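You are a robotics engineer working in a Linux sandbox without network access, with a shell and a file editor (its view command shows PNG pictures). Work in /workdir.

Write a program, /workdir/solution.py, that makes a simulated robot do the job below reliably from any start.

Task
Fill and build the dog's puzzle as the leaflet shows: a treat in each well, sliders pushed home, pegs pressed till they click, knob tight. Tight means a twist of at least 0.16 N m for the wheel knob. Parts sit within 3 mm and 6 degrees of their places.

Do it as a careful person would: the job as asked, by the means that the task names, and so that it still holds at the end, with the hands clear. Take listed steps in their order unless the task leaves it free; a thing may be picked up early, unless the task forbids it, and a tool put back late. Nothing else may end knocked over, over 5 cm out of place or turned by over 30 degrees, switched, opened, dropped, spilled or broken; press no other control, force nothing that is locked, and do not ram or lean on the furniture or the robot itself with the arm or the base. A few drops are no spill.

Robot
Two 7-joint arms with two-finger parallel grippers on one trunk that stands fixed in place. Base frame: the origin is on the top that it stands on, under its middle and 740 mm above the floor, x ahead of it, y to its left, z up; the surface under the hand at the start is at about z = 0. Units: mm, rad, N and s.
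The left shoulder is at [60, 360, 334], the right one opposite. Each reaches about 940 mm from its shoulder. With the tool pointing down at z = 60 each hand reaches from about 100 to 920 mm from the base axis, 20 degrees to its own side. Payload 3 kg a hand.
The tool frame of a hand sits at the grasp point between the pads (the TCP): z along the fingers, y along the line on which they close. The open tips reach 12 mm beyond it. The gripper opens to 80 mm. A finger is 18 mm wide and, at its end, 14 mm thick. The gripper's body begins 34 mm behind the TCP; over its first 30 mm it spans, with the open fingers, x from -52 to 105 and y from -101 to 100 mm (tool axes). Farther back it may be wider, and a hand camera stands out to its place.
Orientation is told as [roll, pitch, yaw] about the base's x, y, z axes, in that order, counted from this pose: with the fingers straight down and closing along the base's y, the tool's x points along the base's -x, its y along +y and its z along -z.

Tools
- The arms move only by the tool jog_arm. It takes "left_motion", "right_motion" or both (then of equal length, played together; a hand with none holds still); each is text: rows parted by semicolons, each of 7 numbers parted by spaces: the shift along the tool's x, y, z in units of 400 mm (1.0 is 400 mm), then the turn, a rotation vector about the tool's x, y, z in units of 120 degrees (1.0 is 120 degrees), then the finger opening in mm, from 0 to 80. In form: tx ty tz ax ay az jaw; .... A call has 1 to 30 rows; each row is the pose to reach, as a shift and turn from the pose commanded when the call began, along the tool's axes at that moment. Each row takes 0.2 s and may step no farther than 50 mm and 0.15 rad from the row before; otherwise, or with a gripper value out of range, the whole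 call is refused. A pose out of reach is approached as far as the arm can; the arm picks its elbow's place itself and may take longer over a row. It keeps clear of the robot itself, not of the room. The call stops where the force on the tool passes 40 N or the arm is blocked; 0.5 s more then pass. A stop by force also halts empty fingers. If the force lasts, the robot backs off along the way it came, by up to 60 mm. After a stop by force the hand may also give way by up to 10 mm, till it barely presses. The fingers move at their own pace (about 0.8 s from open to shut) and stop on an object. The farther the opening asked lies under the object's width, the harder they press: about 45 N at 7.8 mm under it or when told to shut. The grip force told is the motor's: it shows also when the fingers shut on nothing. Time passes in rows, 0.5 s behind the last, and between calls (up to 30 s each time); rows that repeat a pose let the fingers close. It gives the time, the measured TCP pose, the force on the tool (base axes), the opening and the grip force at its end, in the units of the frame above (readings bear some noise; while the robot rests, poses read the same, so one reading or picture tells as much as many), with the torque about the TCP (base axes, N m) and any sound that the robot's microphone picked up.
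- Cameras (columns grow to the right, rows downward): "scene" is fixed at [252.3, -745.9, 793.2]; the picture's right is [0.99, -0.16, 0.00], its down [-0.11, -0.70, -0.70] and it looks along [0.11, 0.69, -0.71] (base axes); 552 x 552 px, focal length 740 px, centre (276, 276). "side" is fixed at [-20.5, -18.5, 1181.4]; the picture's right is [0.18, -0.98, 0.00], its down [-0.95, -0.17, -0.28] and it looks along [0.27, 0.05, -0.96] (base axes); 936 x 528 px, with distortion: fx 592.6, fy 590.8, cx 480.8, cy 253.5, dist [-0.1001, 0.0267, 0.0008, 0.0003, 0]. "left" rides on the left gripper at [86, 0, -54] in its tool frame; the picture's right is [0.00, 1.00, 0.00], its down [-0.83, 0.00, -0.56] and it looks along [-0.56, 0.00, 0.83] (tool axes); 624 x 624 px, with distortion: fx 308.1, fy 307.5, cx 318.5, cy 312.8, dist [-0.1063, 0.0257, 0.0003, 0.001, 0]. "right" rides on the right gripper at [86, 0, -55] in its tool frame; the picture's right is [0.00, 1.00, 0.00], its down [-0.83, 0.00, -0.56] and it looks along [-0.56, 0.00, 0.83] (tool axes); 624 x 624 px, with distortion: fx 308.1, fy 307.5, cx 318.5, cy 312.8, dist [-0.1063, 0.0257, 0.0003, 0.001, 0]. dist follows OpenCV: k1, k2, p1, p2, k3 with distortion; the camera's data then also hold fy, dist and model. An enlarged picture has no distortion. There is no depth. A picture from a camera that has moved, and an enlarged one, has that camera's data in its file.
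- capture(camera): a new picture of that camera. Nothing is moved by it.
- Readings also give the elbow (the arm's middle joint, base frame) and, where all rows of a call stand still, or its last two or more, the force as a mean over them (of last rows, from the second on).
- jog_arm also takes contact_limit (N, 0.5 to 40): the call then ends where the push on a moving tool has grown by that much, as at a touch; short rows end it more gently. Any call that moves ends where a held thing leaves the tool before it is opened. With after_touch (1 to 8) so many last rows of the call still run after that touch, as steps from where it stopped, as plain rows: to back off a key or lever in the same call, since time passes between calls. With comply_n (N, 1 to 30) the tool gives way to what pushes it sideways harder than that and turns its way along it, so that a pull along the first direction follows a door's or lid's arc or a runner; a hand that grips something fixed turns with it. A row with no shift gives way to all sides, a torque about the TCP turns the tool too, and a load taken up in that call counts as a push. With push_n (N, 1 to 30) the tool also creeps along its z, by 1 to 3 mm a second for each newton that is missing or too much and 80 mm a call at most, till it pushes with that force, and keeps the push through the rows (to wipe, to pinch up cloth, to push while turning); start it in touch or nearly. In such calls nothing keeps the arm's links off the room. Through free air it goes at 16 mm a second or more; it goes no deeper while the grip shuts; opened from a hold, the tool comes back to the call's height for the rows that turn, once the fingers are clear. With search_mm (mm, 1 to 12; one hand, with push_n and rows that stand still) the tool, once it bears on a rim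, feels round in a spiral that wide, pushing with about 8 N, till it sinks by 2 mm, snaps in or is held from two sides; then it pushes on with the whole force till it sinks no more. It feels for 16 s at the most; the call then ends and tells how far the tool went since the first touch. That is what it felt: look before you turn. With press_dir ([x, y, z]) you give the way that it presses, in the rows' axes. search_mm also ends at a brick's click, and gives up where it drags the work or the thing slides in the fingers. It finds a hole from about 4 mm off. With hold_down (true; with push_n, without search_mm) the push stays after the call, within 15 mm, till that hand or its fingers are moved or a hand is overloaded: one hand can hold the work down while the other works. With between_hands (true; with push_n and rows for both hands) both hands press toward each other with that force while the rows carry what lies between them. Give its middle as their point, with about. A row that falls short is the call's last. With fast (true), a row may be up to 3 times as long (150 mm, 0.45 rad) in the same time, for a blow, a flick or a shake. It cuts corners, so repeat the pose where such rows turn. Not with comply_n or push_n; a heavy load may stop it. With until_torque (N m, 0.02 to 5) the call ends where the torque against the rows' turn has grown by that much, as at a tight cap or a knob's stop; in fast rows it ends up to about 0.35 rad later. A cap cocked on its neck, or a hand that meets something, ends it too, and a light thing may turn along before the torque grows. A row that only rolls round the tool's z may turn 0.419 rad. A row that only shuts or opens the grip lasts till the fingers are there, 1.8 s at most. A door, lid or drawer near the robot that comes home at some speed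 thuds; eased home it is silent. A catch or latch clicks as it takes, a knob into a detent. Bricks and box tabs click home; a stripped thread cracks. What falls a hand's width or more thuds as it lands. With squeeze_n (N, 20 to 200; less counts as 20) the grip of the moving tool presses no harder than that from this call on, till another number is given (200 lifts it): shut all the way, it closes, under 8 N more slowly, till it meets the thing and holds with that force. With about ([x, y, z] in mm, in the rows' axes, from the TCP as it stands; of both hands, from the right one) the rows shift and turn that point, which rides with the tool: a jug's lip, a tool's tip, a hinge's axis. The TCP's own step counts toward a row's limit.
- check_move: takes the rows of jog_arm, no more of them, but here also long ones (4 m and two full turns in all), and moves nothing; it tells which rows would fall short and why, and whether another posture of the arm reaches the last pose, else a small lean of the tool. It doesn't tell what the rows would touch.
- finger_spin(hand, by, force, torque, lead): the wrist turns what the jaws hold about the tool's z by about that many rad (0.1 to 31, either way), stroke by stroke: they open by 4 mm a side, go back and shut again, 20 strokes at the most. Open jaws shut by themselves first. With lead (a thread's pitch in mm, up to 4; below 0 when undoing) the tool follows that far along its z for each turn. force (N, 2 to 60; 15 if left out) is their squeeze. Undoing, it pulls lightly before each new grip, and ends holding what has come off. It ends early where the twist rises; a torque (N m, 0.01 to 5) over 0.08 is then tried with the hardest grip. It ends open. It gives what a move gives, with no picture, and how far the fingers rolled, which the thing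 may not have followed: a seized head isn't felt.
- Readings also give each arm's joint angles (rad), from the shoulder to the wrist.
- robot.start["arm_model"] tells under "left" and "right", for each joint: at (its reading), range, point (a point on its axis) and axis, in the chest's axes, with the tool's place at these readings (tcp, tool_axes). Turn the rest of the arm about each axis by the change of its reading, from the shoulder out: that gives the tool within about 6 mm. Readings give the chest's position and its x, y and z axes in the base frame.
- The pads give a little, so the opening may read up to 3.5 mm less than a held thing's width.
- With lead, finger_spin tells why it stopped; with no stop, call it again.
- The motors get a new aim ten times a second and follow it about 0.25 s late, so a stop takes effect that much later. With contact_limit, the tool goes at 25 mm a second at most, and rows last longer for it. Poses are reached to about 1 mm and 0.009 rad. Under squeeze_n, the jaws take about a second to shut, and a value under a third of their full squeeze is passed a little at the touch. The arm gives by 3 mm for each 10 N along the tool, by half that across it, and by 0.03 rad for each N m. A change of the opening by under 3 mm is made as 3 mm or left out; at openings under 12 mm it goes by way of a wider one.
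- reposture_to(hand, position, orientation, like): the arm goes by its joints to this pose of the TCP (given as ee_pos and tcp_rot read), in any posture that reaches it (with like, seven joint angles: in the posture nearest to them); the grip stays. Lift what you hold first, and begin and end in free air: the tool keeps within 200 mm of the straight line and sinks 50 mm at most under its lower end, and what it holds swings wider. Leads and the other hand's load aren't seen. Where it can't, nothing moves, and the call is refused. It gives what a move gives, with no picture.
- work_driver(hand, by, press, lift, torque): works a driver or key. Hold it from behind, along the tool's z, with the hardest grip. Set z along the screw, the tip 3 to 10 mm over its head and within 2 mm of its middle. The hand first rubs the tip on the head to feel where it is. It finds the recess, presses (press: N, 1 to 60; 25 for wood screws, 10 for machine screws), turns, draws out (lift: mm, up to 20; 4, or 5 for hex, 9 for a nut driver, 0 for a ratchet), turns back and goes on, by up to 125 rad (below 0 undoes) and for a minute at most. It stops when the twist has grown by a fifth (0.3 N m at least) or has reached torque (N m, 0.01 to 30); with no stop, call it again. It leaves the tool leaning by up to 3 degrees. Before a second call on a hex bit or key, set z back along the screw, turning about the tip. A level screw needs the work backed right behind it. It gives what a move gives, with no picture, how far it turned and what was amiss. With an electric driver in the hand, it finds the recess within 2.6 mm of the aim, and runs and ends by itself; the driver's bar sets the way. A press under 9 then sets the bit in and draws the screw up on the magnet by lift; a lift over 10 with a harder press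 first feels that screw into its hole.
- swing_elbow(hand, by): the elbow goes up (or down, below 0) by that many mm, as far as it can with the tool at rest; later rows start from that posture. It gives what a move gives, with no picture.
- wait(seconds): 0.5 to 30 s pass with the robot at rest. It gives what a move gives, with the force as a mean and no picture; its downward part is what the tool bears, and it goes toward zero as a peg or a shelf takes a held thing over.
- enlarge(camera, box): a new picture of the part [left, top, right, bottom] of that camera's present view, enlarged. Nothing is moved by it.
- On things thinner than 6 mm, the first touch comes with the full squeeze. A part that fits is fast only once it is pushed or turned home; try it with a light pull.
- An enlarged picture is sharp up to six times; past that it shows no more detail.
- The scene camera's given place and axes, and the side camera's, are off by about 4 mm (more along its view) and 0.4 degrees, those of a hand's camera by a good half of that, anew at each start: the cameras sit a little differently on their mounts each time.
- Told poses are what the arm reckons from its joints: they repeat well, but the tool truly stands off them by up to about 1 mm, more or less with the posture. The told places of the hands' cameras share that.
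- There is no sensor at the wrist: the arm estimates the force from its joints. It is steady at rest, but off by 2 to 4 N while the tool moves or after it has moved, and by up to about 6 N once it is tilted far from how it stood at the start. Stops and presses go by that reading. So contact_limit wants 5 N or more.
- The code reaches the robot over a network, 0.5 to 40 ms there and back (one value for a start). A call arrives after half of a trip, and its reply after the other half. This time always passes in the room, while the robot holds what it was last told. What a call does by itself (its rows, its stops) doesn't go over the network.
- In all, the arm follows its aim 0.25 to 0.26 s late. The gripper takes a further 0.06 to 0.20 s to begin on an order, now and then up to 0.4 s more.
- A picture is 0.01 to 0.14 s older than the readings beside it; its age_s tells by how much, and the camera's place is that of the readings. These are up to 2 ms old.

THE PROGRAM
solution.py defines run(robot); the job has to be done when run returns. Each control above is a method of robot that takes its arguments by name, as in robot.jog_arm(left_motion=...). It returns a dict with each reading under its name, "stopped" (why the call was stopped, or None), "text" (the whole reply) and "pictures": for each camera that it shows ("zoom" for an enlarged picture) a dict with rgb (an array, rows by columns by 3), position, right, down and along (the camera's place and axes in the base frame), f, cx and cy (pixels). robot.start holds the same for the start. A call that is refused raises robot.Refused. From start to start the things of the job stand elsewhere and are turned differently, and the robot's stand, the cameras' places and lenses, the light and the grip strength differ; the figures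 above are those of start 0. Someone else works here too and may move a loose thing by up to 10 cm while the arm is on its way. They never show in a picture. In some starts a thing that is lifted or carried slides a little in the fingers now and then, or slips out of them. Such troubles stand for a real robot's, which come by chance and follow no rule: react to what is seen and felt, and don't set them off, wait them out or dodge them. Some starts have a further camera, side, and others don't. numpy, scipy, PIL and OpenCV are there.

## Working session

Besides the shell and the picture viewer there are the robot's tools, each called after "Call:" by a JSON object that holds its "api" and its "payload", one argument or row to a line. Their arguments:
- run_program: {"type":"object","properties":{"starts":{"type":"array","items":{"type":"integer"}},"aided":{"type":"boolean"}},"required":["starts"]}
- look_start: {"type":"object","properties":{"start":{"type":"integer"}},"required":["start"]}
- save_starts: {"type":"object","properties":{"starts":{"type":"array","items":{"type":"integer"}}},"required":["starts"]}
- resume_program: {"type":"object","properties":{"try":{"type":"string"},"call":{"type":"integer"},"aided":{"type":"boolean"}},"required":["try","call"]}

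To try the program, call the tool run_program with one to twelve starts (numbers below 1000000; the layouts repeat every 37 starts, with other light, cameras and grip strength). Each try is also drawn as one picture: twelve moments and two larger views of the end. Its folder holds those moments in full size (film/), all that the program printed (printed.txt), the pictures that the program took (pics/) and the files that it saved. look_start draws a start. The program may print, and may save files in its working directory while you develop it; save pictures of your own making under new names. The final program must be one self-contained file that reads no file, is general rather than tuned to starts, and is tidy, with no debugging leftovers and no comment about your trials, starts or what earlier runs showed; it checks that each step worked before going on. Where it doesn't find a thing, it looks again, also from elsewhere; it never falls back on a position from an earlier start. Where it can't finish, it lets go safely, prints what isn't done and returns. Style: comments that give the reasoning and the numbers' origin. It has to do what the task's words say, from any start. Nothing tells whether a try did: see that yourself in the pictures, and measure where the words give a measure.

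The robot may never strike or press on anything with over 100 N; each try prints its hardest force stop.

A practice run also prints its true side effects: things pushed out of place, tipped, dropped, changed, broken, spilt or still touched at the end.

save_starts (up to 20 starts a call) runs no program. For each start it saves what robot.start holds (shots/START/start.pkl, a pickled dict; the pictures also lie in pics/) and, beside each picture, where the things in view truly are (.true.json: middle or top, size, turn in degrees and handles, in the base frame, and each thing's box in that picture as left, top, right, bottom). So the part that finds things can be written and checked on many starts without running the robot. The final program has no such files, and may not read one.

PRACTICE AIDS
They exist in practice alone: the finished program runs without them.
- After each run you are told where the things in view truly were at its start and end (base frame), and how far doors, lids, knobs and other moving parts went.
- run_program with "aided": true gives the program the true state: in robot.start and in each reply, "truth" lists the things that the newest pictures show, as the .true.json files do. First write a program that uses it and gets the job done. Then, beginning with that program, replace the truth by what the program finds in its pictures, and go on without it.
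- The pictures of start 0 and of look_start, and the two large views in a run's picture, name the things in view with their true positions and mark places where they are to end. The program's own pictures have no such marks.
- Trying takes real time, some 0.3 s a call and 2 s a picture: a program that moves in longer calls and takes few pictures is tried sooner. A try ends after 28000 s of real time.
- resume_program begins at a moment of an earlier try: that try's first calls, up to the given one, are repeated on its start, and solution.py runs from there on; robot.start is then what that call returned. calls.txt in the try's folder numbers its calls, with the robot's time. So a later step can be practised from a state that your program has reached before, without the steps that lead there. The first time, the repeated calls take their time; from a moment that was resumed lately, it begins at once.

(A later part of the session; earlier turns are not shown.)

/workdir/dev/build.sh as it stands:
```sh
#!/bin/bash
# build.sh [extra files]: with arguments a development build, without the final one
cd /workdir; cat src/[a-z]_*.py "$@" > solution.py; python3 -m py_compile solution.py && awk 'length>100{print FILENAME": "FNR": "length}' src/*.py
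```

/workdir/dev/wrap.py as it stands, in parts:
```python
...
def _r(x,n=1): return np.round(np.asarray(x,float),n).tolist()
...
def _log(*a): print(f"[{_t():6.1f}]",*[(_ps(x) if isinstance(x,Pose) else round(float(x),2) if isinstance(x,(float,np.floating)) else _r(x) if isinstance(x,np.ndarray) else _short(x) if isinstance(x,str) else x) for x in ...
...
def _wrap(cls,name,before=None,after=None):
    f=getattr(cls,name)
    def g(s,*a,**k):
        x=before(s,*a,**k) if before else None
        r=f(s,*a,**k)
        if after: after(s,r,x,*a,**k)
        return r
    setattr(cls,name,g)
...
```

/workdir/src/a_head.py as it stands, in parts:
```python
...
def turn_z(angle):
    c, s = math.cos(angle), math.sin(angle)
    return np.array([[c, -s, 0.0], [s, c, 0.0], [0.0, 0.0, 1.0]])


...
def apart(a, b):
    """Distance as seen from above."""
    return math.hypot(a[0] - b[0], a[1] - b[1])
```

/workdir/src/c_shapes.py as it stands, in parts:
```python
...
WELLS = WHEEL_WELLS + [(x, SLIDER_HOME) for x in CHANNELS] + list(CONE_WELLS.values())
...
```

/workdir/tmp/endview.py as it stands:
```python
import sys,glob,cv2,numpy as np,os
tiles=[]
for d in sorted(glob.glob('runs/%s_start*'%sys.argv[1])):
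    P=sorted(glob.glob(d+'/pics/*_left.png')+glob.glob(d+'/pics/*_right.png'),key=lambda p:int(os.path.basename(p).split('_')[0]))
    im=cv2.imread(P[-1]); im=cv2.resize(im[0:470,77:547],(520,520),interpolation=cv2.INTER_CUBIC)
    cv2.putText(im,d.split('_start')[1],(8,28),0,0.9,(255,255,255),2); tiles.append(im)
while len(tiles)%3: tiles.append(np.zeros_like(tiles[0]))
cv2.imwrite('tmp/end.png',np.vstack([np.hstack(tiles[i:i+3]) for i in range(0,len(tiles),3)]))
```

Call:
{"api": "run_program", "payload": {
  "starts": [1006,1007,1008,1009,1010,1011,1012,1013],
  "aided": false
}}

```text
start 1006: the program ran to its end; ended at 692 s after 552 calls; force stops 0; side effects: none; picture: runs/047_start1006/film.png
truly, at the start (base frame, mm): puzzle board middle [384.0, -25.0, 37.0], turned -88.0 degrees; round dog treat middle [164.0, 14.0, 8.0], turned 50.0 degrees; round dog treat middle [353.0, 259.0, 16.0], turned -3.0 degrees; round dog treat middle [452.0, 247.0, 11.0], turned 2.0 degrees; round dog treat middle [281.0, 203.0, 16.0], turned -72.0 degrees; round dog treat middle [484.0, 329.0, 8.0], turned -168.0 degrees; round dog treat middle [239.0, -23.0, 8.0], turned 66.0 degrees; round dog treat middle [197.0, 335.0, 8.0], turned -93.0 degrees; round dog treat middle [397.0, 287.0, 8.0], turned 136.0 degrees; window wheel middle [576.0, 252.0, 11.0], turned 167.0 degrees; wheel collar middle [445.0, 228.0, 5.0], turned -68.0 degrees; puzzle slider middle [574.0, -39.0, 14.0], turned -64.0 degrees; puzzle slider middle [219.0, -255.0, 14.0], turned -92.0 degrees; red cone middle [277.0, -321.0, 21.0], turned 42.0 degrees; yellow cone middle [367.0, -272.0, 21.0], turned -52.0 degrees; blue cone middle [401.0, -347.0, 21.0], turned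 -105.0 degrees
truly, at the end (base frame, mm): puzzle board middle [382.0, -25.0, 37.0], turned -87.0 degrees; round dog treat middle [449.0, -141.0, 16.0], turned -12.0 degrees; round dog treat middle [439.0, 96.0, 16.0], turned -32.0 degrees; round dog treat middle [318.0, -26.0, 16.0], turned -101.0 degrees; round dog treat middle [408.0, -50.0, 16.0], turned -101.0 degrees; round dog treat middle [453.0, -21.0, 16.0], turned -169.0 degrees; round dog treat middle [405.0, 3.0, 16.0], turned 48.0 degrees; round dog treat middle [321.0, -82.0, 16.0], turned 43.0 degrees; round dog treat middle [316.0, 26.0, 16.0], turned -133.0 degrees; window wheel middle [423.0, -23.0, 42.0], turned -87.0 degrees; wheel collar middle [422.0, -23.0, 58.0], turned -97.0 degrees; puzzle slider middle [439.0, 96.0, 45.0], turned -87.0 degrees; puzzle slider middle [451.0, -140.0, 45.0], turned -87.0 degrees; red cone middle [315.0, 26.0, 45.0], turned 42.0 degrees; yellow cone middle [319.0, -28.0, 45.0], turned -82.0 degrees; blue cone middle [321.0, -81.0, 45.0], turned -105.0 degrees
second peg: the second peg is not seen in its place
The puzzle is filled and built.

start 1007: the program ran to its end; ended at 681 s after 504 calls; force stops 0; side effects: none; picture: runs/047_start1007/film.png
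truly, at the start (base frame, mm): puzzle board middle [415.0, 41.0, 37.0], turned 171.0 degrees; round dog treat middle [177.0, 159.0, 8.0], turned -96.0 degrees; round dog treat middle [423.0, 425.0, 8.0], turned 143.0 degrees; round dog treat middle [481.0, 452.0, 8.0], turned 79.0 degrees; round dog treat middle [587.0, 326.0, 8.0], turned -160.0 degrees; round dog treat middle [392.0, 198.0, 8.0], turned 26.0 degrees; round dog treat middle [128.0, 168.0, 8.0], turned 176.0 degrees; round dog treat middle [493.0, 546.0, 8.0], turned 112.0 degrees; round dog treat middle [312.0, 290.0, 16.0], turned 14.0 degrees; window wheel middle [462.0, 323.0, 11.0], turned -87.0 degrees; wheel collar middle [467.0, 203.0, 5.0], turned 90.0 degrees; puzzle slider middle [296.0, -266.0, 14.0], turned -114.0 degrees; puzzle slider middle [224.0, -267.0, 14.0], turned 138.0 degrees; red cone middle [295.0, -165.0, 21.0], turned -129.0 degrees; yellow cone middle [164.0, -95.0, 21.0], turned -84.0 degrees; blue cone middle [379.0, -270.0, 21.0], turned 29.0 degrees
truly, at the end (base frame, mm): puzzle board middle [410.0, 43.0, 37.0], turned 170.0 degrees; round dog treat middle [474.0, 98.0, 16.0], turned -142.0 degrees; round dog treat middle [516.0, -38.0, 16.0], turned 96.0 degrees; round dog treat middle [432.0, 15.0, 16.0], turned 62.0 degrees; round dog treat middle [379.0, 23.0, 16.0], turned 154.0 degrees; round dog treat middle [283.0, 1.0, 16.0], turned -5.0 degrees; round dog treat middle [398.0, -27.0, 16.0], turned 36.0 degrees; round dog treat middle [369.0, 116.0, 16.0], turned -18.0 degrees; window wheel middle [404.0, 3.0, 42.0], turned 171.0 degrees; wheel collar middle [404.0, 3.0, 58.0], turned 73.0 degrees; puzzle slider middle [516.0, -38.0, 45.0], turned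 170.0 degrees; puzzle slider middle [283.0, 1.0, 45.0], turned 170.0 degrees; red cone middle [474.0, 96.0, 45.0], turned -99.0 degrees; yellow cone middle [421.0, 106.0, 45.0], turned -84.0 degrees; blue cone middle [367.0, 114.0, 45.0], turned 59.0 degrees; wheel knob middle [404.0, 3.0, 72.0], turned -75.0 degrees
collar: the collar is no longer where it was seen
The puzzle is filled and built.

start 1008: the program ran to its end; ended at 727 s after 536 calls; force stops 1, the hardest at 40 N; side effects: none; picture: runs/047_start1008/film.png
truly, at the start (base frame, mm): puzzle board middle [326.0, 163.0, 37.0], turned 179.0 degrees; round dog treat middle [281.0, 431.0, 16.0], turned -79.0 degrees; round dog treat middle [405.0, 619.0, 8.0], turned 10.0 degrees; round dog treat middle [393.0, 501.0, 8.0], turned -24.0 degrees; round dog treat middle [425.0, 705.0, 8.0], turned 89.0 degrees; round dog treat middle [561.0, 399.0, 8.0], turned 117.0 degrees; round dog treat middle [546.0, 286.0, 8.0], turned -52.0 degrees; round dog treat middle [595.0, 140.0, 8.0], turned 172.0 degrees; round dog treat middle [362.0, 387.0, 11.0], turned 176.0 degrees; window wheel middle [463.0, 415.0, 11.0], turned -93.0 degrees; wheel collar middle [555.0, 636.0, 5.0], turned 129.0 degrees; puzzle slider middle [382.0, -109.0, 14.0], turned 164.0 degrees; puzzle slider middle [172.0, -220.0, 14.0], turned 122.0 degrees; red cone middle [272.0, -136.0, 21.0], turned -176.0 degrees; yellow cone middle [232.0, -52.0, 21.0], turned -51.0 degrees; blue cone middle [320.0, -230.0, 21.0], turned 39.0 degrees
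truly, at the end (base frame, mm): puzzle board middle [322.0, 149.0, 37.0], turned 177.0 degrees; round dog treat middle [326.0, 213.0, 16.0], turned -83.0 degrees; round dog treat middle [319.0, 79.0, 16.0], turned -68.0 degrees; round dog treat middle [348.0, 124.0, 16.0], turned 17.0 degrees; round dog treat middle [200.0, 95.0, 16.0], turned 106.0 degrees; round dog treat middle [379.0, 211.0, 16.0], turned 102.0 degrees; round dog treat middle [437.0, 85.0, 16.0], turned -73.0 degrees; round dog treat middle [294.0, 126.0, 16.0], turned 167.0 degrees; round dog treat middle [272.0, 217.0, 16.0], turned -104.0 degrees; window wheel middle [321.0, 109.0, 42.0], turned 178.0 degrees; wheel collar middle [320.0, 110.0, 58.0], turned 52.0 degrees; puzzle slider middle [437.0, 81.0, 45.0], turned 177.0 degrees; puzzle slider middle [201.0, 92.0, 45.0], turned -3.0 degrees; red cone middle [379.0, 210.0, 45.0], turned -102.0 degrees; yellow cone middle [325.0, 213.0, 45.0], turned -36.0 degrees; blue cone middle [271.0, 215.0, 45.0], turned 69.0 degrees
treat 2: the fingers stopped at 0 mm, not on the treat
The puzzle is filled and built.

start 1009: the program ran to its end; ended at 704 s after 572 calls; force stops 0; side effects: none; picture: runs/047_start1009/film.png
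truly, at the start (base frame, mm): puzzle board middle [398.0, -44.0, 37.0], turned -88.0 degrees; round dog treat middle [267.0, 466.0, 8.0], turned -68.0 degrees; round dog treat middle [174.0, 330.0, 8.0], turned 175.0 degrees; round dog treat middle [220.0, 202.0, 8.0], turned 126.0 degrees; round dog treat middle [347.0, 382.0, 16.0], turned 61.0 degrees; round dog treat middle [467.0, 344.0, 8.0], turned 53.0 degrees; round dog treat middle [555.0, 351.0, 8.0], turned 90.0 degrees; round dog treat middle [478.0, 283.0, 8.0], turned -32.0 degrees; round dog treat middle [561.0, 55.0, 8.0], turned -111.0 degrees; window wheel middle [473.0, 191.0, 11.0], turned -95.0 degrees; wheel collar middle [471.0, 393.0, 5.0], turned -77.0 degrees; puzzle slider middle [391.0, -327.0, 14.0], turned 14.0 degrees; puzzle slider middle [345.0, -509.0, 14.0], turned 147.0 degrees; red cone middle [154.0, -179.0, 21.0], turned 150.0 degrees; yellow cone middle [232.0, -49.0, 21.0], turned -70.0 degrees; blue cone middle [238.0, -417.0, 21.0], turned 59.0 degrees
truly, at the end (base frame, mm): puzzle board middle [396.0, -43.0, 37.0], turned -88.0 degrees; round dog treat middle [332.0, -46.0, 16.0], turned -171.0 degrees; round dog treat middle [462.0, -159.0, 16.0], turned 67.0 degrees; round dog treat middle [331.0, 8.0, 16.0], turned 16.0 degrees; round dog treat middle [454.0, 78.0, 16.0], turned 22.0 degrees; round dog treat middle [467.0, -41.0, 16.0], turned 75.0 degrees; round dog treat middle [423.0, -69.0, 16.0], turned -47.0 degrees; round dog treat middle [419.0, -15.0, 16.0], turned -127.0 degrees; window wheel middle [436.0, -42.0, 42.0], turned -88.0 degrees; wheel collar middle [437.0, -41.0, 58.0], turned -137.0 degrees; puzzle slider middle [455.0, 77.0, 45.0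], turned 92.0 degrees; puzzle slider middle [463.0, -159.0, 45.0], turned -88.0 degrees; red cone middle [330.0, 9.0, 45.0], turned 165.0 degrees; yellow cone middle [332.0, -46.0, 45.0], turned -70.0 degrees; blue cone middle [334.0, -99.0, 45.0], turned -106.0 degrees; wheel knob middle [436.0, -42.0, 72.0], turned 42.0 degrees
treat 8: the right hand can't come down there
The puzzle is filled and built.

start 1010: the program ran to its end; ended at 743 s after 567 calls; force stops 0; side effects: none; picture: runs/047_start1010/film.png
truly, at the start (base frame, mm): puzzle board middle [315.0, -123.0, 37.0], turned 3.0 degrees; round dog treat middle [404.0, 251.0, 8.0], turned 121.0 degrees; round dog treat middle [575.0, 119.0, 8.0], turned 7.0 degrees; round dog treat middle [140.0, 57.0, 8.0], turned 105.0 degrees; round dog treat middle [146.0, 220.0, 8.0], turned 129.0 degrees; round dog treat middle [476.0, 221.0, 12.0], turned 30.0 degrees; round dog treat middle [206.0, 238.0, 8.0], turned 78.0 degrees; round dog treat middle [307.0, 96.0, 16.0], turned 73.0 degrees; round dog treat middle [446.0, 22.0, 8.0], turned -24.0 degrees; window wheel middle [469.0, 123.0, 11.0], turned -98.0 degrees; wheel collar middle [458.0, 216.0, 5.0], turned -110.0 degrees; puzzle slider middle [207.0, -414.0, 14.0], turned 138.0 degrees; puzzle slider middle [233.0, -324.0, 14.0], turned -68.0 degrees; red cone middle [494.0, -531.0, 21.0], turned 40.0 degrees; yellow cone middle [210.0, -502.0, 21.0], turned -68.0 degrees; blue cone middle [310.0, -496.0, 21.0], turned 107.0 degrees
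truly, at the end (base frame, mm): puzzle board middle [313.0, -120.0, 37.0], turned 4.0 degrees; round dog treat middle [337.0, -94.0, 16.0], turned 107.0 degrees; round dog treat middle [190.0, -65.0, 16.0], turned -38.0 degrees; round dog treat middle [264.0, -187.0, 16.0], turned -3.0 degrees; round dog treat middle [317.0, -185.0, 16.0], turned 49.0 degrees; round dog treat middle [285.0, -96.0, 16.0], turned 29.0 degrees; round dog treat middle [308.0, -47.0, 16.0], turned -37.0 degrees; window wheel middle [311.0, -80.0, 42.0], turned 4.0 degrees; wheel collar middle [310.0, -80.0, 58.0], turned -140.0 degrees; puzzle slider middle [426.0, -50.0, 45.0], turned 4.0 degrees; puzzle slider middle [190.0, -65.0, 45.0], turned 4.0 degrees; red cone middle [263.0, -188.0, 45.0], turned 26.0 degrees; yellow cone middle [317.0, -184.0, 45.0], turned -8.0 degrees; blue cone middle [371.0, -180.0, 45.0], turned 167.0 degrees; wheel knob middle [310.0, -80.0, 72.0], turned -32.0 degrees; stop peg middle [431.0, -120.0, 35.0], turned -73.0 degrees
first slider: the left hand was stopped on its way: out of reach
The puzzle is filled and built.

start 1011: the program ran to its end; ended at 755 s after 610 calls; force stops 0; side effects: none; picture: runs/047_start1011/film.png
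truly, at the start (base frame, mm): puzzle board middle [362.0, -133.0, 37.0], turned 1.0 degrees; round dog treat middle [190.0, 191.0, 8.0], turned -71.0 degrees; round dog treat middle [175.0, 302.0, 8.0], turned 35.0 degrees; round dog treat middle [507.0, 234.0, 8.0], turned 95.0 degrees; round dog treat middle [461.0, 207.0, 8.0], turned 52.0 degrees; round dog treat middle [334.0, 24.0, 8.0], turned -19.0 degrees; round dog treat middle [75.0, -4.0, 8.0], turned -90.0 degrees; round dog treat middle [134.0, -38.0, 8.0], turned 33.0 degrees; round dog treat middle [122.0, 250.0, 8.0], turned 5.0 degrees; window wheel middle [499.0, 72.0, 11.0], turned -75.0 degrees; wheel collar middle [468.0, 290.0, 5.0], turned 116.0 degrees; puzzle slider middle [619.0, -409.0, 14.0], turned 113.0 degrees; puzzle slider middle [546.0, -292.0, 14.0], turned -58.0 degrees; red cone middle [300.0, -463.0, 21.0], turned -5.0 degrees; yellow cone middle [167.0, -543.0, 21.0], turned -30.0 degrees; blue cone middle [417.0, -459.0, 21.0], turned 51.0 degrees
truly, at the end (base frame, mm): puzzle board middle [362.0, -132.0, 37.0], turned 1.0 degrees; round dog treat middle [479.0, -68.0, 16.0], turned -117.0 degrees; round dog treat middle [309.0, -198.0, 16.0], turned 22.0 degrees; round dog treat middle [334.0, -108.0, 16.0], turned 109.0 degrees; round dog treat middle [387.0, -107.0, 16.0], turned -23.0 degrees; round dog treat middle [360.0, -60.0, 16.0], turned -19.0 degrees; round dog treat middle [417.0, -195.0, 16.0], turned -15.0 degrees; round dog treat middle [242.0, -73.0, 16.0], turned 47.0 degrees; round dog treat middle [364.0, -196.0, 16.0], turned 64.0 degrees; window wheel middle [361.0, -92.0, 42.0], turned 1.0 degrees; wheel collar middle [362.0, -92.0, 58.0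], turned 71.0 degrees; puzzle slider middle [479.0, -66.0, 45.0], turned -179.0 degrees; puzzle slider middle [242.0, -72.0, 45.0], turned 1.0 degrees; red cone middle [310.0, -197.0, 45.0], turned 40.0 degrees; yellow cone middle [364.0, -196.0, 45.0], turned 31.0 degrees; blue cone middle [417.0, -195.0, 45.0], turned 95.0 degrees
The puzzle is filled and built.

start 1012: the program ran to its end; ended at 798 s after 601 calls; force stops 1, the hardest at 40 N; side effects: none; picture: runs/047_start1012/film.png
truly, at the start (base frame, mm): puzzle board middle [417.0, -145.0, 37.0], turned -86.0 degrees; round dog treat middle [504.0, 165.0, 8.0], turned -109.0 degrees; round dog treat middle [200.0, 48.0, 8.0], turned -28.0 degrees; round dog treat middle [503.0, 73.0, 8.0], turned -175.0 degrees; round dog treat middle [496.0, 206.0, 8.0], turned -176.0 degrees; round dog treat middle [142.0, -53.0, 11.0], turned 94.0 degrees; round dog treat middle [229.0, 117.0, 8.0], turned 100.0 degrees; round dog treat middle [186.0, 240.0, 8.0], turned 52.0 degrees; round dog treat middle [296.0, 265.0, 16.0], turned -82.0 degrees; window wheel middle [600.0, 311.0, 11.0], turned 141.0 degrees; wheel collar middle [155.0, -69.0, 5.0], turned -56.0 degrees; puzzle slider middle [155.0, -569.0, 14.0], turned -134.0 degrees; puzzle slider middle [279.0, -380.0, 14.0], turned -75.0 degrees; red cone middle [376.0, -348.0, 21.0], turned -7.0 degrees; yellow cone middle [204.0, -168.0, 21.0], turned -157.0 degrees; blue cone middle [415.0, -440.0, 21.0], turned -62.0 degrees
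truly, at the end (base frame, mm): puzzle board middle [405.0, -141.0, 37.0], turned -84.0 degrees; round dog treat middle [429.0, -112.0, 16.0], turned -124.0 degrees; round dog treat middle [480.0, -253.0, 16.0], turned -71.0 degrees; round dog treat middle [477.0, -133.0, 16.0], turned -177.0 degrees; round dog treat middle [434.0, -165.0, 16.0], turned 125.0 degrees; round dog treat middle [349.0, -200.0, 16.0], turned 103.0 degrees; round dog treat middle [457.0, -18.0, 16.0], turned 57.0 degrees; round dog treat middle [342.0, -147.0, 16.0], turned -172.0 degrees; round dog treat middle [337.0, -92.0, 16.0], turned -156.0 degrees; window wheel middle [445.0, -137.0, 42.0], turned -85.0 degrees; wheel collar middle [445.0, -136.0, 58.0], turned -25.0 degrees; puzzle slider middle [479.0, -252.0, 45.0], turned -84.0 degrees; puzzle slider middle [456.0, -18.0, 45.0], turned -84.0 degrees; red cone middle [337.0, -93.0, 45.0], turned 8.0 degrees; yellow cone middle [342.0, -147.0, 45.0], turned 128.0 degrees; blue cone middle [347.0, -201.0, 45.0], turned -17.0 degrees
treat 1: the fingers stopped at 0 mm, not on the treat
The puzzle is filled and built.

start 1013: the program ran to its end; ended at 666 s after 522 calls; force stops 1, the hardest at 40 N; side effects: none; picture: runs/047_start1013/film.png
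truly, at the start (base frame, mm): puzzle board middle [365.0, -245.0, 37.0], turned -91.0 degrees; round dog treat middle [190.0, 94.0, 16.0], turned -42.0 degrees; round dog treat middle [261.0, -56.0, 8.0], turned -72.0 degrees; round dog treat middle [579.0, -168.0, 8.0], turned -2.0 degrees; round dog treat middle [376.0, 188.0, 8.0], turned 166.0 degrees; round dog treat middle [277.0, 79.0, 16.0], turned 6.0 degrees; round dog treat middle [420.0, 116.0, 8.0], turned -167.0 degrees; round dog treat middle [540.0, 4.0, 8.0], turned 95.0 degrees; round dog treat middle [515.0, 138.0, 8.0], turned -59.0 degrees; window wheel middle [442.0, 11.0, 11.0], turned -107.0 degrees; wheel collar middle [539.0, 231.0, 5.0], turned -67.0 degrees; puzzle slider middle [241.0, -465.0, 14.0], turned 1.0 degrees; puzzle slider middle [163.0, -246.0, 14.0], turned -127.0 degrees; red cone middle [430.0, -627.0, 21.0], turned 50.0 degrees; yellow cone middle [369.0, -549.0, 21.0], turned 53.0 degrees; blue cone middle [301.0, -616.0, 21.0], turned -168.0 degrees
truly, at the end (base frame, mm): puzzle board middle [364.0, -244.0, 37.0], turned -91.0 degrees; round dog treat middle [299.0, -296.0, 16.0], turned -33.0 degrees; round dog treat middle [424.0, -364.0, 16.0], turned -57.0 degrees; round dog treat middle [428.0, -127.0, 16.0], turned -1.0 degrees; round dog treat middle [300.0, -189.0, 16.0], turned 119.0 degrees; round dog treat middle [300.0, -244.0, 16.0], turned 69.0 degrees; round dog treat middle [389.0, -219.0, 16.0], turned 162.0 degrees; round dog treat middle [388.0, -272.0, 16.0], turned 127.0 degrees; round dog treat middle [436.0, -245.0, 16.0], turned -43.0 degrees; window wheel middle [404.0, -245.0, 42.0], turned -91.0 degrees; wheel collar middle [404.0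, -245.0, 58.0], turned -127.0 degrees; puzzle slider middle [426.0, -363.0, 45.0], turned 89.0 degrees; puzzle slider middle [428.0, -127.0, 45.0], turned -91.0 degrees; red cone middle [301.0, -189.0, 45.0], turned 119.0 degrees; yellow cone middle [301.0, -243.0, 45.0], turned 39.0 degrees; blue cone middle [299.0, -297.0, 45.0], turned -34.0 degrees
The puzzle is filled and built.
```

```bash
cd /workdir; python3 tmp/tol.py <<'E' | sed 's/np.float64//g'
1006|382 -25 -87|t 449 -141,t 439 96,t 318 -26,t 408 -50,t 453 -21,t 405 3,t 321 -82,t 316 26,w 423 -23 -87,c 422 -23,s 439 96 -87,s 451 -140 -87,r 315 26,y 319 -28,b 321 -81
1007|410 43 170|t 474 98,t 516 -38,t 432 15,t 379 23,t 283 1,t 398 -27,t 369 116,w 404 3 171,c 404 3,s 516 -38 170,s 283 1 170,r 474 96,y 421 106,b 367 114,k 404 3
1008|322 149 177|t 326 213,t 319 79,t 348 124,t 200 95,t 379 211,t 437 85,t 294 126,t 272 217,w 321 109 178,c 320 110,s 437 81 177,s 201 92 -3,r 379 210,y 325 213,b 271 215
1009|396 -43 -88|t 332 -46,t 462 -159,t 331 8,t 454 78,t 467 -41,t 423 -69,t 419 -15,w 436 -42 -88,c 437 -41,s 455 77 92,s 463 -159 -88,r 330 9,y 332 -46,b 334 -99,k 436 -42
1010|313 -120 4|t 337 -94,t 190 -65,t 264 -187,t 317 -185,t 285 -96,t 308 -47,w 311 -80 4,c 310 -80,s 426 -50 4,s 190 -65 4,r 263 -188,y 317 -184,b 371 -180,k 310 -80,p 431 -120
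1011|362 -132 1|t 479 -68,t 309 -198,t 334 -108,t 387 -107,t 360 -60,t 417 -195,t 242 -73,t 364 -196,w 361 -92 1,c 362 -92,s 479 -66 -179,s 242 -72 1,r 310 -197,y 364 -196,b 417 -195
1012|405 -141 -84|t 429 -112,t 480 -253,t 477 -133,t 434 -165,t 349 -200,t 457 -18,t 342 -147,t 337 -92,w 445 -137 -85,c 445 -136,s 479 -252 -84,s 456 -18 -84,r 337 -93,y 342 -147,b 347 -201
1013|364 -244 -91|t 299 -296,t 424 -364,t 428 -127,t 300 -189,t 300 -244,t 389 -219,t 388 -272,t 436 -245,w 404 -245 -91,c 404 -245,s 426 -363 89,s 428 -127 -91,r 301 -189,y 301 -243,b 299 -297
E
python3 tmp/endview.py 047
```

```text
1006 {'t': 2.2, 'w': 1.0, 'c': 0.1, 's': 1.2, 'r': 0.5, 'y': 0.9, 'b': 1.1} turns [(0.2), (0.2), (0.2)]
1007 {'t': 2.0, 'w': 0.8, 'c': 0.8, 's': 0.5, 'r': 1.2, 'y': 0.5, 'b': 1.1, 'k': 0.8} turns [(0.5), (-0.5), (-0.5)]
1008 {'t': 3.4, 'w': 0.9, 'c': 1.0, 's': 0.6, 'r': 0.4, 'y': 0.1, 'b': 0.4} turns [(0.6), (-0.4), (-0.4)]
1009 {'t': 1.6, 'w': 0.3, 'c': 1.2, 's': 1.1, 'r': 0.3, 'y': 0.9, 'b': 0.2, 'k': 0.3} turns [(0.1), (0.1), (0.1)]
1010 {'t': 2.2, 'w': 0.7, 'c': 0.3, 's': 1.5, 'r': 0.7, 'y': 0.3, 'b': 0.3, 'k': 0.3, 'p': 0.3} turns [(0.2), (0.2), (0.2)]
1011 {'t': 1.2, 'w': 0.1, 'c': 0.9, 's': 1.3, 'r': 0.5, 'y': 0.5, 'b': 0.6} turns [(-0.3), (-0.3), (-0.3)]
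1012 {'t': 2.6, 'w': 0.2, 'c': 1.1, 's': 1.1, 'r': 1.2, 'y': 0.8, 'b': 0.4} turns [(-0.6), (0.4), (0.4)]
1013 {'t': 1.5, 'w': 0.5, 'c': 0.5, 's': 1.4, 'r': 0.5, 'y': 1.0, 'b': 0.5} turns [(-0.3), (-0.3), (-0.3)]
```

View /workdir/tmp/end.png

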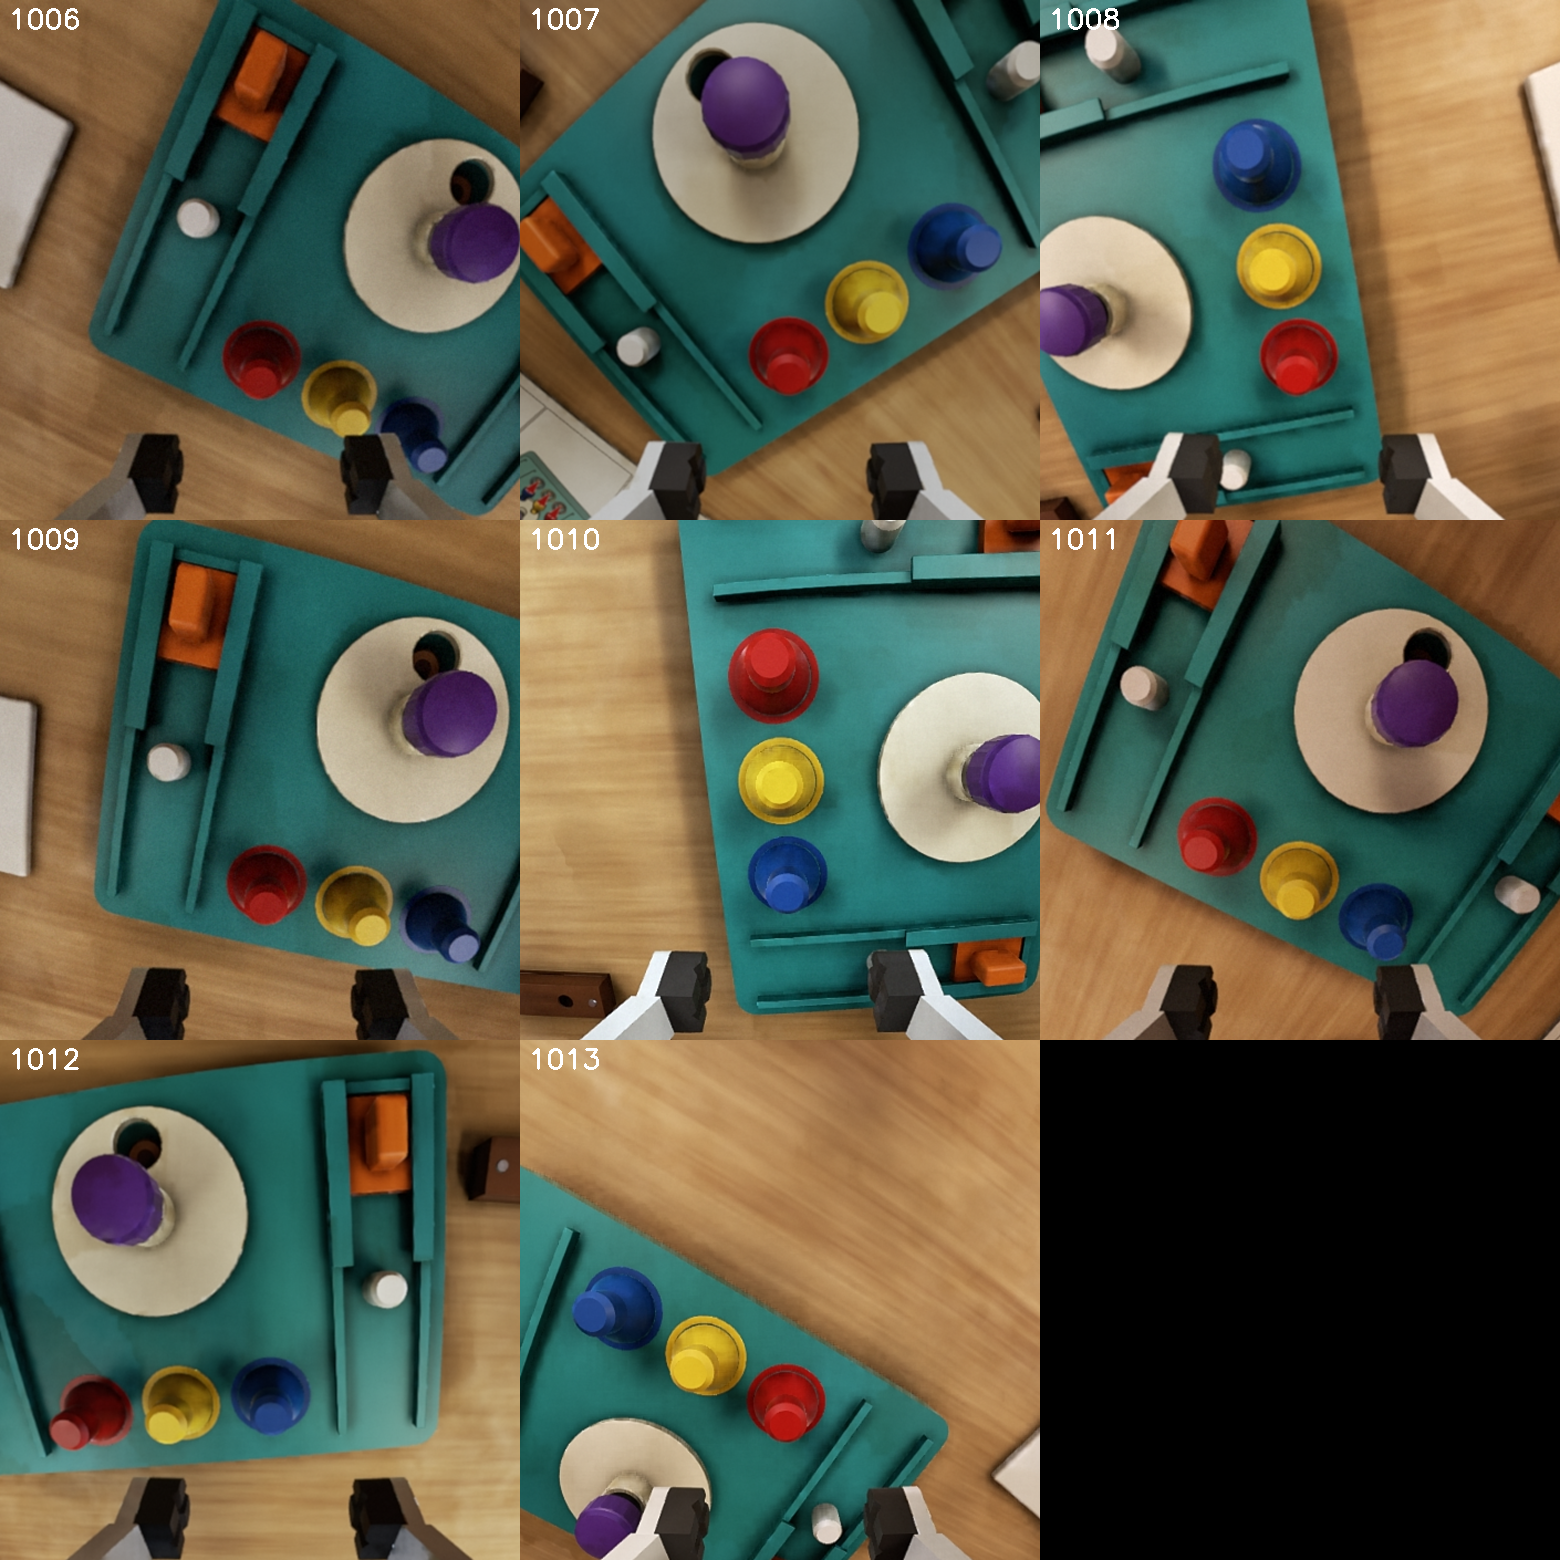

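```bash
cd /workdir && cat > dev/t_treats.py <<'E'
def _offs(s,r,x,p,a):
    T=_K['link'].readings.get('truth') or []
    B=[t for t in T if t['name']=='puzzle board']
    if not B: return _log('  OFFS no board')
    B=B[0]; R=turn_z(math.radians(B['yaw'])); out=[None]*8
    for t in T:
        if 'treat' in t['name'] and t['centre'][2]>12:
            q=R.T@(np.array(t['centre'])-B['centre'])
            for i,w in enumerate(WELLS):
                if apart(q,w)<8: out[i]=_r(q[:2]-w)
    _log('  OFFS',p.name,B['centre'][:2],B['yaw'],out)
_wrap(Job,'fill',None,_offs)
E
dev/build.sh dev/wrap.py dev/t_treats.py | tail -1; grep -n "inspect.*treat" runs/044_start789/log.txt | head -3 | cut -c1-250
```

```text
36:[  45.4]   inspect v30 treat 1 -> [0.2, 70.7, 16.0] yaw -0.0 tilt 0 dir 0 [([0.3, 70.1, 16.0], -20.6, 0)]
49:[  62.8]   inspect v35 treat 2 -> [-27.8, 24.4, 16.0] yaw 0.0 tilt 0 dir 0 [([-26.8, 24.1, 16.0], 108.5, 0)]
62:[  78.3]   inspect v40 treat 3 -> [26.1, 25.3, 16.0] yaw 0.0 tilt 0 dir 0 [([27.3, 24.7, 16.0], 5.4, 0)]
```

Call:
{"api": "run_program", "payload": {
  "starts": [1008,1001,1012],
  "aided": true
}}

```text
start 1008: the program ran to its end; ended at 665 s after 519 calls; force stops 0; side effects: none; picture: runs/048_start1008/film.png
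truly, at the start (base frame, mm): puzzle board middle [326.0, 163.0, 37.0], turned 179.0 degrees; round dog treat middle [281.0, 431.0, 16.0], turned -79.0 degrees; round dog treat middle [405.0, 619.0, 8.0], turned 10.0 degrees; round dog treat middle [393.0, 501.0, 8.0], turned -24.0 degrees; round dog treat middle [425.0, 705.0, 8.0], turned 89.0 degrees; round dog treat middle [561.0, 399.0, 8.0], turned 117.0 degrees; round dog treat middle [546.0, 286.0, 8.0], turned -52.0 degrees; round dog treat middle [595.0, 140.0, 8.0], turned 172.0 degrees; round dog treat middle [362.0, 387.0, 11.0], turned 176.0 degrees; window wheel middle [463.0, 415.0, 11.0], turned -93.0 degrees; wheel collar middle [555.0, 636.0, 5.0], turned 129.0 degrees; puzzle slider middle [382.0, -109.0, 14.0], turned 164.0 degrees; puzzle slider middle [172.0, -220.0, 14.0], turned 122.0 degrees; red cone middle [272.0, -136.0, 21.0], turned -176.0 degrees; yellow cone middle [232.0, -52.0, 21.0], turned -51.0 degrees; blue cone middle [320.0, -230.0, 21.0], turned 39.0 degrees
truly, at the end (base frame, mm): puzzle board middle [326.0, 163.0, 37.0], turned 179.0 degrees; round dog treat middle [327.0, 226.0, 16.0], turned -95.0 degrees; round dog treat middle [324.0, 91.0, 16.0], turned -81.0 degrees; round dog treat middle [381.0, 225.0, 16.0], turned -25.0 degrees; round dog treat middle [353.0, 137.0, 16.0], turned 118.0 degrees; round dog treat middle [206.0, 102.0, 16.0], turned -64.0 degrees; round dog treat middle [444.0, 98.0, 16.0], turned -68.0 degrees; round dog treat middle [299.0, 138.0, 16.0], turned 170.0 degrees; round dog treat middle [274.0, 227.0, 16.0], turned -102.0 degrees; window wheel middle [325.0, 122.0, 42.0], turned -180.0 degrees; wheel collar middle [326.0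, 123.0, 58.0], turned 70.0 degrees; puzzle slider middle [444.0, 98.0, 45.0], turned 179.0 degrees; puzzle slider middle [207.0, 101.0, 45.0], turned -1.0 degrees; red cone middle [381.0, 225.0, 45.0], turned -117.0 degrees; yellow cone middle [327.0, 227.0, 45.0], turned -36.0 degrees; blue cone middle [273.0, 227.0, 45.0], turned 23.0 degrees
The puzzle is filled and built.
 t 664.6

start 1001: the program ran to its end; ended at 700 s after 535 calls; force stops 0; side effects: none; picture: runs/048_start1001/film.png
truly, at the start (base frame, mm): puzzle board middle [355.0, -122.0, 37.0], turned -87.0 degrees; round dog treat middle [513.0, 141.0, 17.0], turned -33.0 degrees; round dog treat middle [141.0, 116.0, 8.0], turned 117.0 degrees; round dog treat middle [173.0, -66.0, 8.0], turned -64.0 degrees; round dog treat middle [367.0, 288.0, 8.0], turned -101.0 degrees; round dog treat middle [487.0, 209.0, 8.0], turned 98.0 degrees; round dog treat middle [85.0, -117.0, 8.0], turned -19.0 degrees; round dog treat middle [383.0, 219.0, 8.0], turned 44.0 degrees; round dog treat middle [157.0, -165.0, 8.0], turned -150.0 degrees; window wheel middle [416.0, 116.0, 11.0], turned -91.0 degrees; wheel collar middle [511.0, 147.0, 5.0], turned -124.0 degrees; puzzle slider middle [205.0, -342.0, 14.0], turned 92.0 degrees; puzzle slider middle [504.0, -481.0, 14.0], turned -121.0 degrees; red cone middle [489.0, -339.0, 21.0], turned 93.0 degrees; yellow cone middle [340.0, -516.0, 21.0], turned -112.0 degrees; blue cone middle [402.0, -491.0, 21.0], turned -10.0 degrees
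truly, at the end (base frame, mm): puzzle board middle [351.0, -118.0, 37.0], turned -86.0 degrees; round dog treat middle [376.0, -143.0, 16.0], turned 14.0 degrees; round dog treat middle [403.0, 4.0, 16.0], turned 58.0 degrees; round dog treat middle [283.0, -69.0, 16.0], turned -49.0 degrees; round dog treat middle [421.0, -231.0, 16.0], turned -158.0 degrees; round dog treat middle [422.0, -114.0, 16.0], turned 53.0 degrees; round dog treat middle [290.0, -178.0, 16.0], turned -3.0 degrees; round dog treat middle [375.0, -89.0, 16.0], turned -30.0 degrees; round dog treat middle [288.0, -123.0, 16.0], turned -119.0 degrees; window wheel middle [391.0, -115.0, 42.0], turned -85.0 degrees; wheel collar middle [391.0, -116.0, 58.0], turned -153.0 degrees; puzzle slider middle [422.0, -231.0, 45.0], turned 94.0 degrees; puzzle slider middle [404.0, 4.0, 45.0], turned -86.0 degrees; red cone middle [283.0, -69.0, 45.0], turned 63.0 degrees; yellow cone middle [287.0, -123.0, 45.0], turned -22.0 degrees; blue cone middle [291.0, -177.0, 45.0], turned 65.0 degrees
The puzzle is filled and built.
 t 699.8

start 1012: the program ran to its end; ended at 719 s after 567 calls; force stops 0; side effects: none; picture: runs/048_start1012/film.png
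truly, at the start (base frame, mm): puzzle board middle [417.0, -145.0, 37.0], turned -86.0 degrees; round dog treat middle [504.0, 165.0, 8.0], turned -109.0 degrees; round dog treat middle [200.0, 48.0, 8.0], turned -28.0 degrees; round dog treat middle [503.0, 73.0, 8.0], turned -175.0 degrees; round dog treat middle [496.0, 206.0, 8.0], turned -176.0 degrees; round dog treat middle [142.0, -53.0, 11.0], turned 94.0 degrees; round dog treat middle [229.0, 117.0, 8.0], turned 100.0 degrees; round dog treat middle [186.0, 240.0, 8.0], turned 52.0 degrees; round dog treat middle [296.0, 265.0, 16.0], turned -82.0 degrees; window wheel middle [600.0, 311.0, 11.0], turned 141.0 degrees; wheel collar middle [155.0, -69.0, 5.0], turned -56.0 degrees; puzzle slider middle [155.0, -569.0, 14.0], turned -134.0 degrees; puzzle slider middle [279.0, -380.0, 14.0], turned -75.0 degrees; red cone middle [376.0, -348.0, 21.0], turned -7.0 degrees; yellow cone middle [204.0, -168.0, 21.0], turned -157.0 degrees; blue cone middle [415.0, -440.0, 21.0], turned -62.0 degrees
truly, at the end (base frame, mm): puzzle board middle [415.0, -144.0, 37.0], turned -86.0 degrees; round dog treat middle [438.0, -116.0, 16.0], turned -124.0 degrees; round dog treat middle [485.0, -257.0, 16.0], turned -73.0 degrees; round dog treat middle [486.0, -138.0, 16.0], turned -158.0 degrees; round dog treat middle [442.0, -168.0, 16.0], turned 94.0 degrees; round dog treat middle [356.0, -202.0, 16.0], turned 102.0 degrees; round dog treat middle [469.0, -22.0, 16.0], turned 56.0 degrees; round dog treat middle [352.0, -148.0, 16.0], turned -174.0 degrees; round dog treat middle [348.0, -94.0, 16.0], turned -157.0 degrees; window wheel middle [455.0, -141.0, 42.0], turned -86.0 degrees; wheel collar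 middle [456.0, -141.0, 58.0], turned -27.0 degrees; puzzle slider middle [486.0, -258.0, 45.0], turned -86.0 degrees; puzzle slider middle [470.0, -22.0, 45.0], turned -86.0 degrees; red cone middle [347.0, -95.0, 45.0], turned 8.0 degrees; yellow cone middle [352.0, -149.0, 45.0], turned 128.0 degrees; blue cone middle [356.0, -202.0, 45.0], turned -17.0 degrees
The puzzle is filled and built.
 t 718.9
```

```bash
cd /workdir; for s in 1008 1001 1012; do echo "== $s"; grep OFFS runs/048_start$s/log.txt | sed -n '8,17p' | sed 's/  */ /g; s/, /,/g' | cut -c1-200; done
```

```text
== 1008
[ 176.5] OFFS treat 8 [326.0,163.0] 179.0 [[0.8,0.0],[-0.6,1.0],[-0.2,-0.0],[-1.1,0.9],[0.9,0.1],[0.1,0.0],[0.1,-0.0],[-0.9,0.9]]
[ 196.3] OFFS wheel [326.0,163.0] 179.0 [[0.8,0.0],[-0.6,1.0],[-0.2,1.0],[-1.1,0.9],[0.9,0.1],[0.1,0.0],[0.1,-0.0],[-0.9,0.9]]
[ 216.1] OFFS collar [326.0,163.0] 179.0 [[0.8,0.0],[-0.6,1.0],[-0.2,1.0],[-1.1,0.9],[0.9,0.1],[0.1,0.0],[0.1,-0.0],[0.1,0.9]]
[ 449.6] OFFS knob [326.0,163.0] 179.0 [[0.7,1.0],[-0.6,1.0],[-0.2,1.0],[-1.1,0.9],[0.9,1.1],[0.1,1.0],[0.1,1.0],[-0.9,0.9]]
[ 475.6] OFFS first slider [326.0,163.0] 179.0 [[0.7,1.0],[-0.6,1.0],[-0.2,1.0],[-1.1,0.9],[0.9,1.1],[0.1,1.0],[0.1,1.0],[-0.9,0.9]]
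[ 506.6] OFFS second slider [326.0,163.0] 179.0 [[0.7,1.0],[-0.6,1.0],[-0.2,1.0],[-1.1,0.9],[0.9,1.1],[0.1,1.0],[0.1,1.0],[-0.9,0.9]]
[ 536.8] OFFS first peg [326.0,163.0] 179.0 [[0.7,1.0],[-0.6,1.0],[-0.2,1.0],[-1.1,0.9],[0.9,1.1],[0.1,1.0],[0.1,1.0],[-0.9,0.9]]
[ 583.3] OFFS second peg [326.0,163.0] 179.0 [[0.7,1.0],[-0.6,1.0],[-0.2,1.0],[-1.1,0.9],[0.9,1.1],[0.1,1.0],[0.1,1.0],[-0.9,0.9]]
[ 605.5] OFFS red cone [326.0,163.0] 179.0 [[0.7,1.0],[-0.6,1.0],[-0.2,1.0],[-1.1,0.9],[0.9,1.1],[0.1,1.0],[0.1,1.0],[-0.9,0.9]]
[ 623.8] OFFS yellow cone [326.0,163.0] 179.0 [[0.7,1.0],[-0.6,1.0],[-0.2,1.0],[-1.1,0.9],[0.9,1.1],[0.1,1.0],[0.1,1.0],[-0.9,0.9]]
== 1001
[ 172.2] OFFS treat 8 [355.0,-122.0] -87.0 [[-0.3,0.1],[-0.9,1.0],[-1.5,-0.8],[-1.1,-2.7],[-1.5,1.0],[-0.5,-1.2],[-0.4,-0.1],[0.7,-1.0]]
[ 187.2] OFFS wheel [355.0,-122.0] -87.0 [[-0.3,0.1],[-0.9,1.0],[-1.5,-0.8],[-1.1,-2.7],[-1.5,1.0],[-0.5,-1.2],[-0.4,-0.1],[0.7,-1.0]]
[ 207.3] OFFS collar [355.0,-122.0] -87.0 [[-0.3,0.1],[-0.9,1.0],[-1.5,-0.8],[-1.1,-2.7],[-1.5,1.0],[-0.5,-1.2],[-0.4,-0.1],[0.7,-1.0]]
[ 427.3] OFFS knob [351.0,-118.0] -86.0 [[1.0,0.1],[-0.5,1.5],[-0.1,-1.3],[-0.1,-1.6],[-0.4,-0.1],[0.4,-0.4],[0.6,0.8],[1.6,-1.0]]
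[ 462.1] OFFS first slider [351.0,-118.0] -86.0 [[1.0,0.1],[-0.5,1.5],[-0.1,-1.3],[-0.1,-1.6],[-0.4,-0.1],[0.4,-0.4],[0.6,0.8],[1.6,-1.0]]
[ 504.7] OFFS second slider [351.0,-118.0] -86.0 [[1.0,0.1],[-0.5,1.5],[-0.1,-1.3],[-1.1,-1.5],[-0.4,-0.1],[0.4,-0.4],[0.6,0.8],[1.6,-1.0]]
[ 550.8] OFFS first peg [351.0,-118.0] -86.0 [[1.0,0.1],[-0.5,1.5],[-0.1,-1.3],[-0.1,-1.6],[-0.4,-0.1],[0.4,-0.4],[0.6,0.8],[1.6,-1.0]]
[ 619.7] OFFS second peg [351.0,-118.0] -86.0 [[1.0,0.1],[-0.5,1.5],[-0.1,-1.3],[-0.1,-1.6],[-0.4,-0.1],[0.4,-0.4],[0.6,0.8],[1.6,-1.0]]
[ 635.6] OFFS red cone [351.0,-118.0] -86.0 [[1.0,0.1],[-0.5,1.5],[-0.1,-1.3],[-0.1,-1.6],[-0.4,-0.1],[0.4,-0.4],[0.6,0.8],[1.6,-1.0]]
[ 655.2] OFFS yellow cone [351.0,-118.0] -86.0 [[1.0,0.1],[-0.5,1.5],[-0.1,-1.3],[-0.1,-1.6],[-0.4,-0.1],[0.4,-0.4],[0.6,0.8],[1.6,-1.0]]
== 1012
[ 194.6] OFFS treat 8 [417.0,-145.0] -86.0 [[-0.0,0.2],[0.5,0.4],[0.0,0.7],[0.1,0.4],[0.6,-0.1],[-0.6,0.7],[-0.4,0.9],[-0.3,0.1]]
[ 211.7] OFFS wheel [417.0,-145.0] -86.0 [[-0.0,0.2],[0.5,0.4],[0.0,0.7],[0.1,0.4],[0.6,-0.1],[-0.6,0.7],[-0.4,0.9],[-0.3,0.1]]
[ 234.0] OFFS collar [416.0,-144.0] -86.0 [[-1.0,0.2],[0.5,0.4],[0.0,0.7],[0.1,0.4],[-0.4,-0.1],[-0.6,0.7],[-0.4,0.9],[-0.3,0.1]]
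[ 437.9] OFFS knob [415.0,-144.0] -86.0 [[-1.0,0.2],[0.5,0.4],[-1.0,0.8],[0.1,0.4],[-0.4,-0.1],[-0.6,0.7],[-0.4,0.9],[-0.3,1.1]]
[ 467.9] OFFS first slider [415.0,-144.0] -86.0 [[-1.0,0.2],[0.5,0.4],[-1.0,0.8],[0.1,0.4],[-0.4,-0.1],[-0.6,0.7],[-0.4,0.9],[-0.3,1.1]]
[ 505.0] OFFS second slider [415.0,-144.0] -86.0 [[-1.0,0.2],[0.5,0.4],[-1.0,0.8],[0.1,0.4],[-0.4,-0.1],[-0.6,0.7],[-0.4,0.9],[-0.3,1.1]]
[ 582.9] OFFS first peg [415.0,-144.0] -86.0 [[-1.0,0.2],[0.5,0.4],[-1.0,0.8],[0.1,0.4],[-0.4,-0.1],[-0.6,0.7],[-0.4,0.9],[-0.3,1.1]]
[ 658.4] OFFS second peg [415.0,-144.0] -86.0 [[-1.0,0.2],[0.5,0.4],[-1.0,0.8],[0.1,0.4],[-0.4,-0.1],[-0.6,0.7],[-0.4,0.9],[-0.3,1.1]]
[ 672.1] OFFS red cone [415.0,-144.0] -86.0 [[-1.0,0.2],[0.5,0.4],[-1.0,0.8],[0.1,0.4],[-0.4,-0.1],[-0.6,0.7],[-0.4,0.9],[-0.3,1.1]]
[ 685.7] OFFS yellow cone [415.0,-144.0] -86.0 [[-1.0,0.2],[0.5,0.4],[-1.0,0.8],[0.1,0.4],[-0.4,-0.1],[-0.6,0.7],[-0.4,0.9],[-0.3,1.1]]
```

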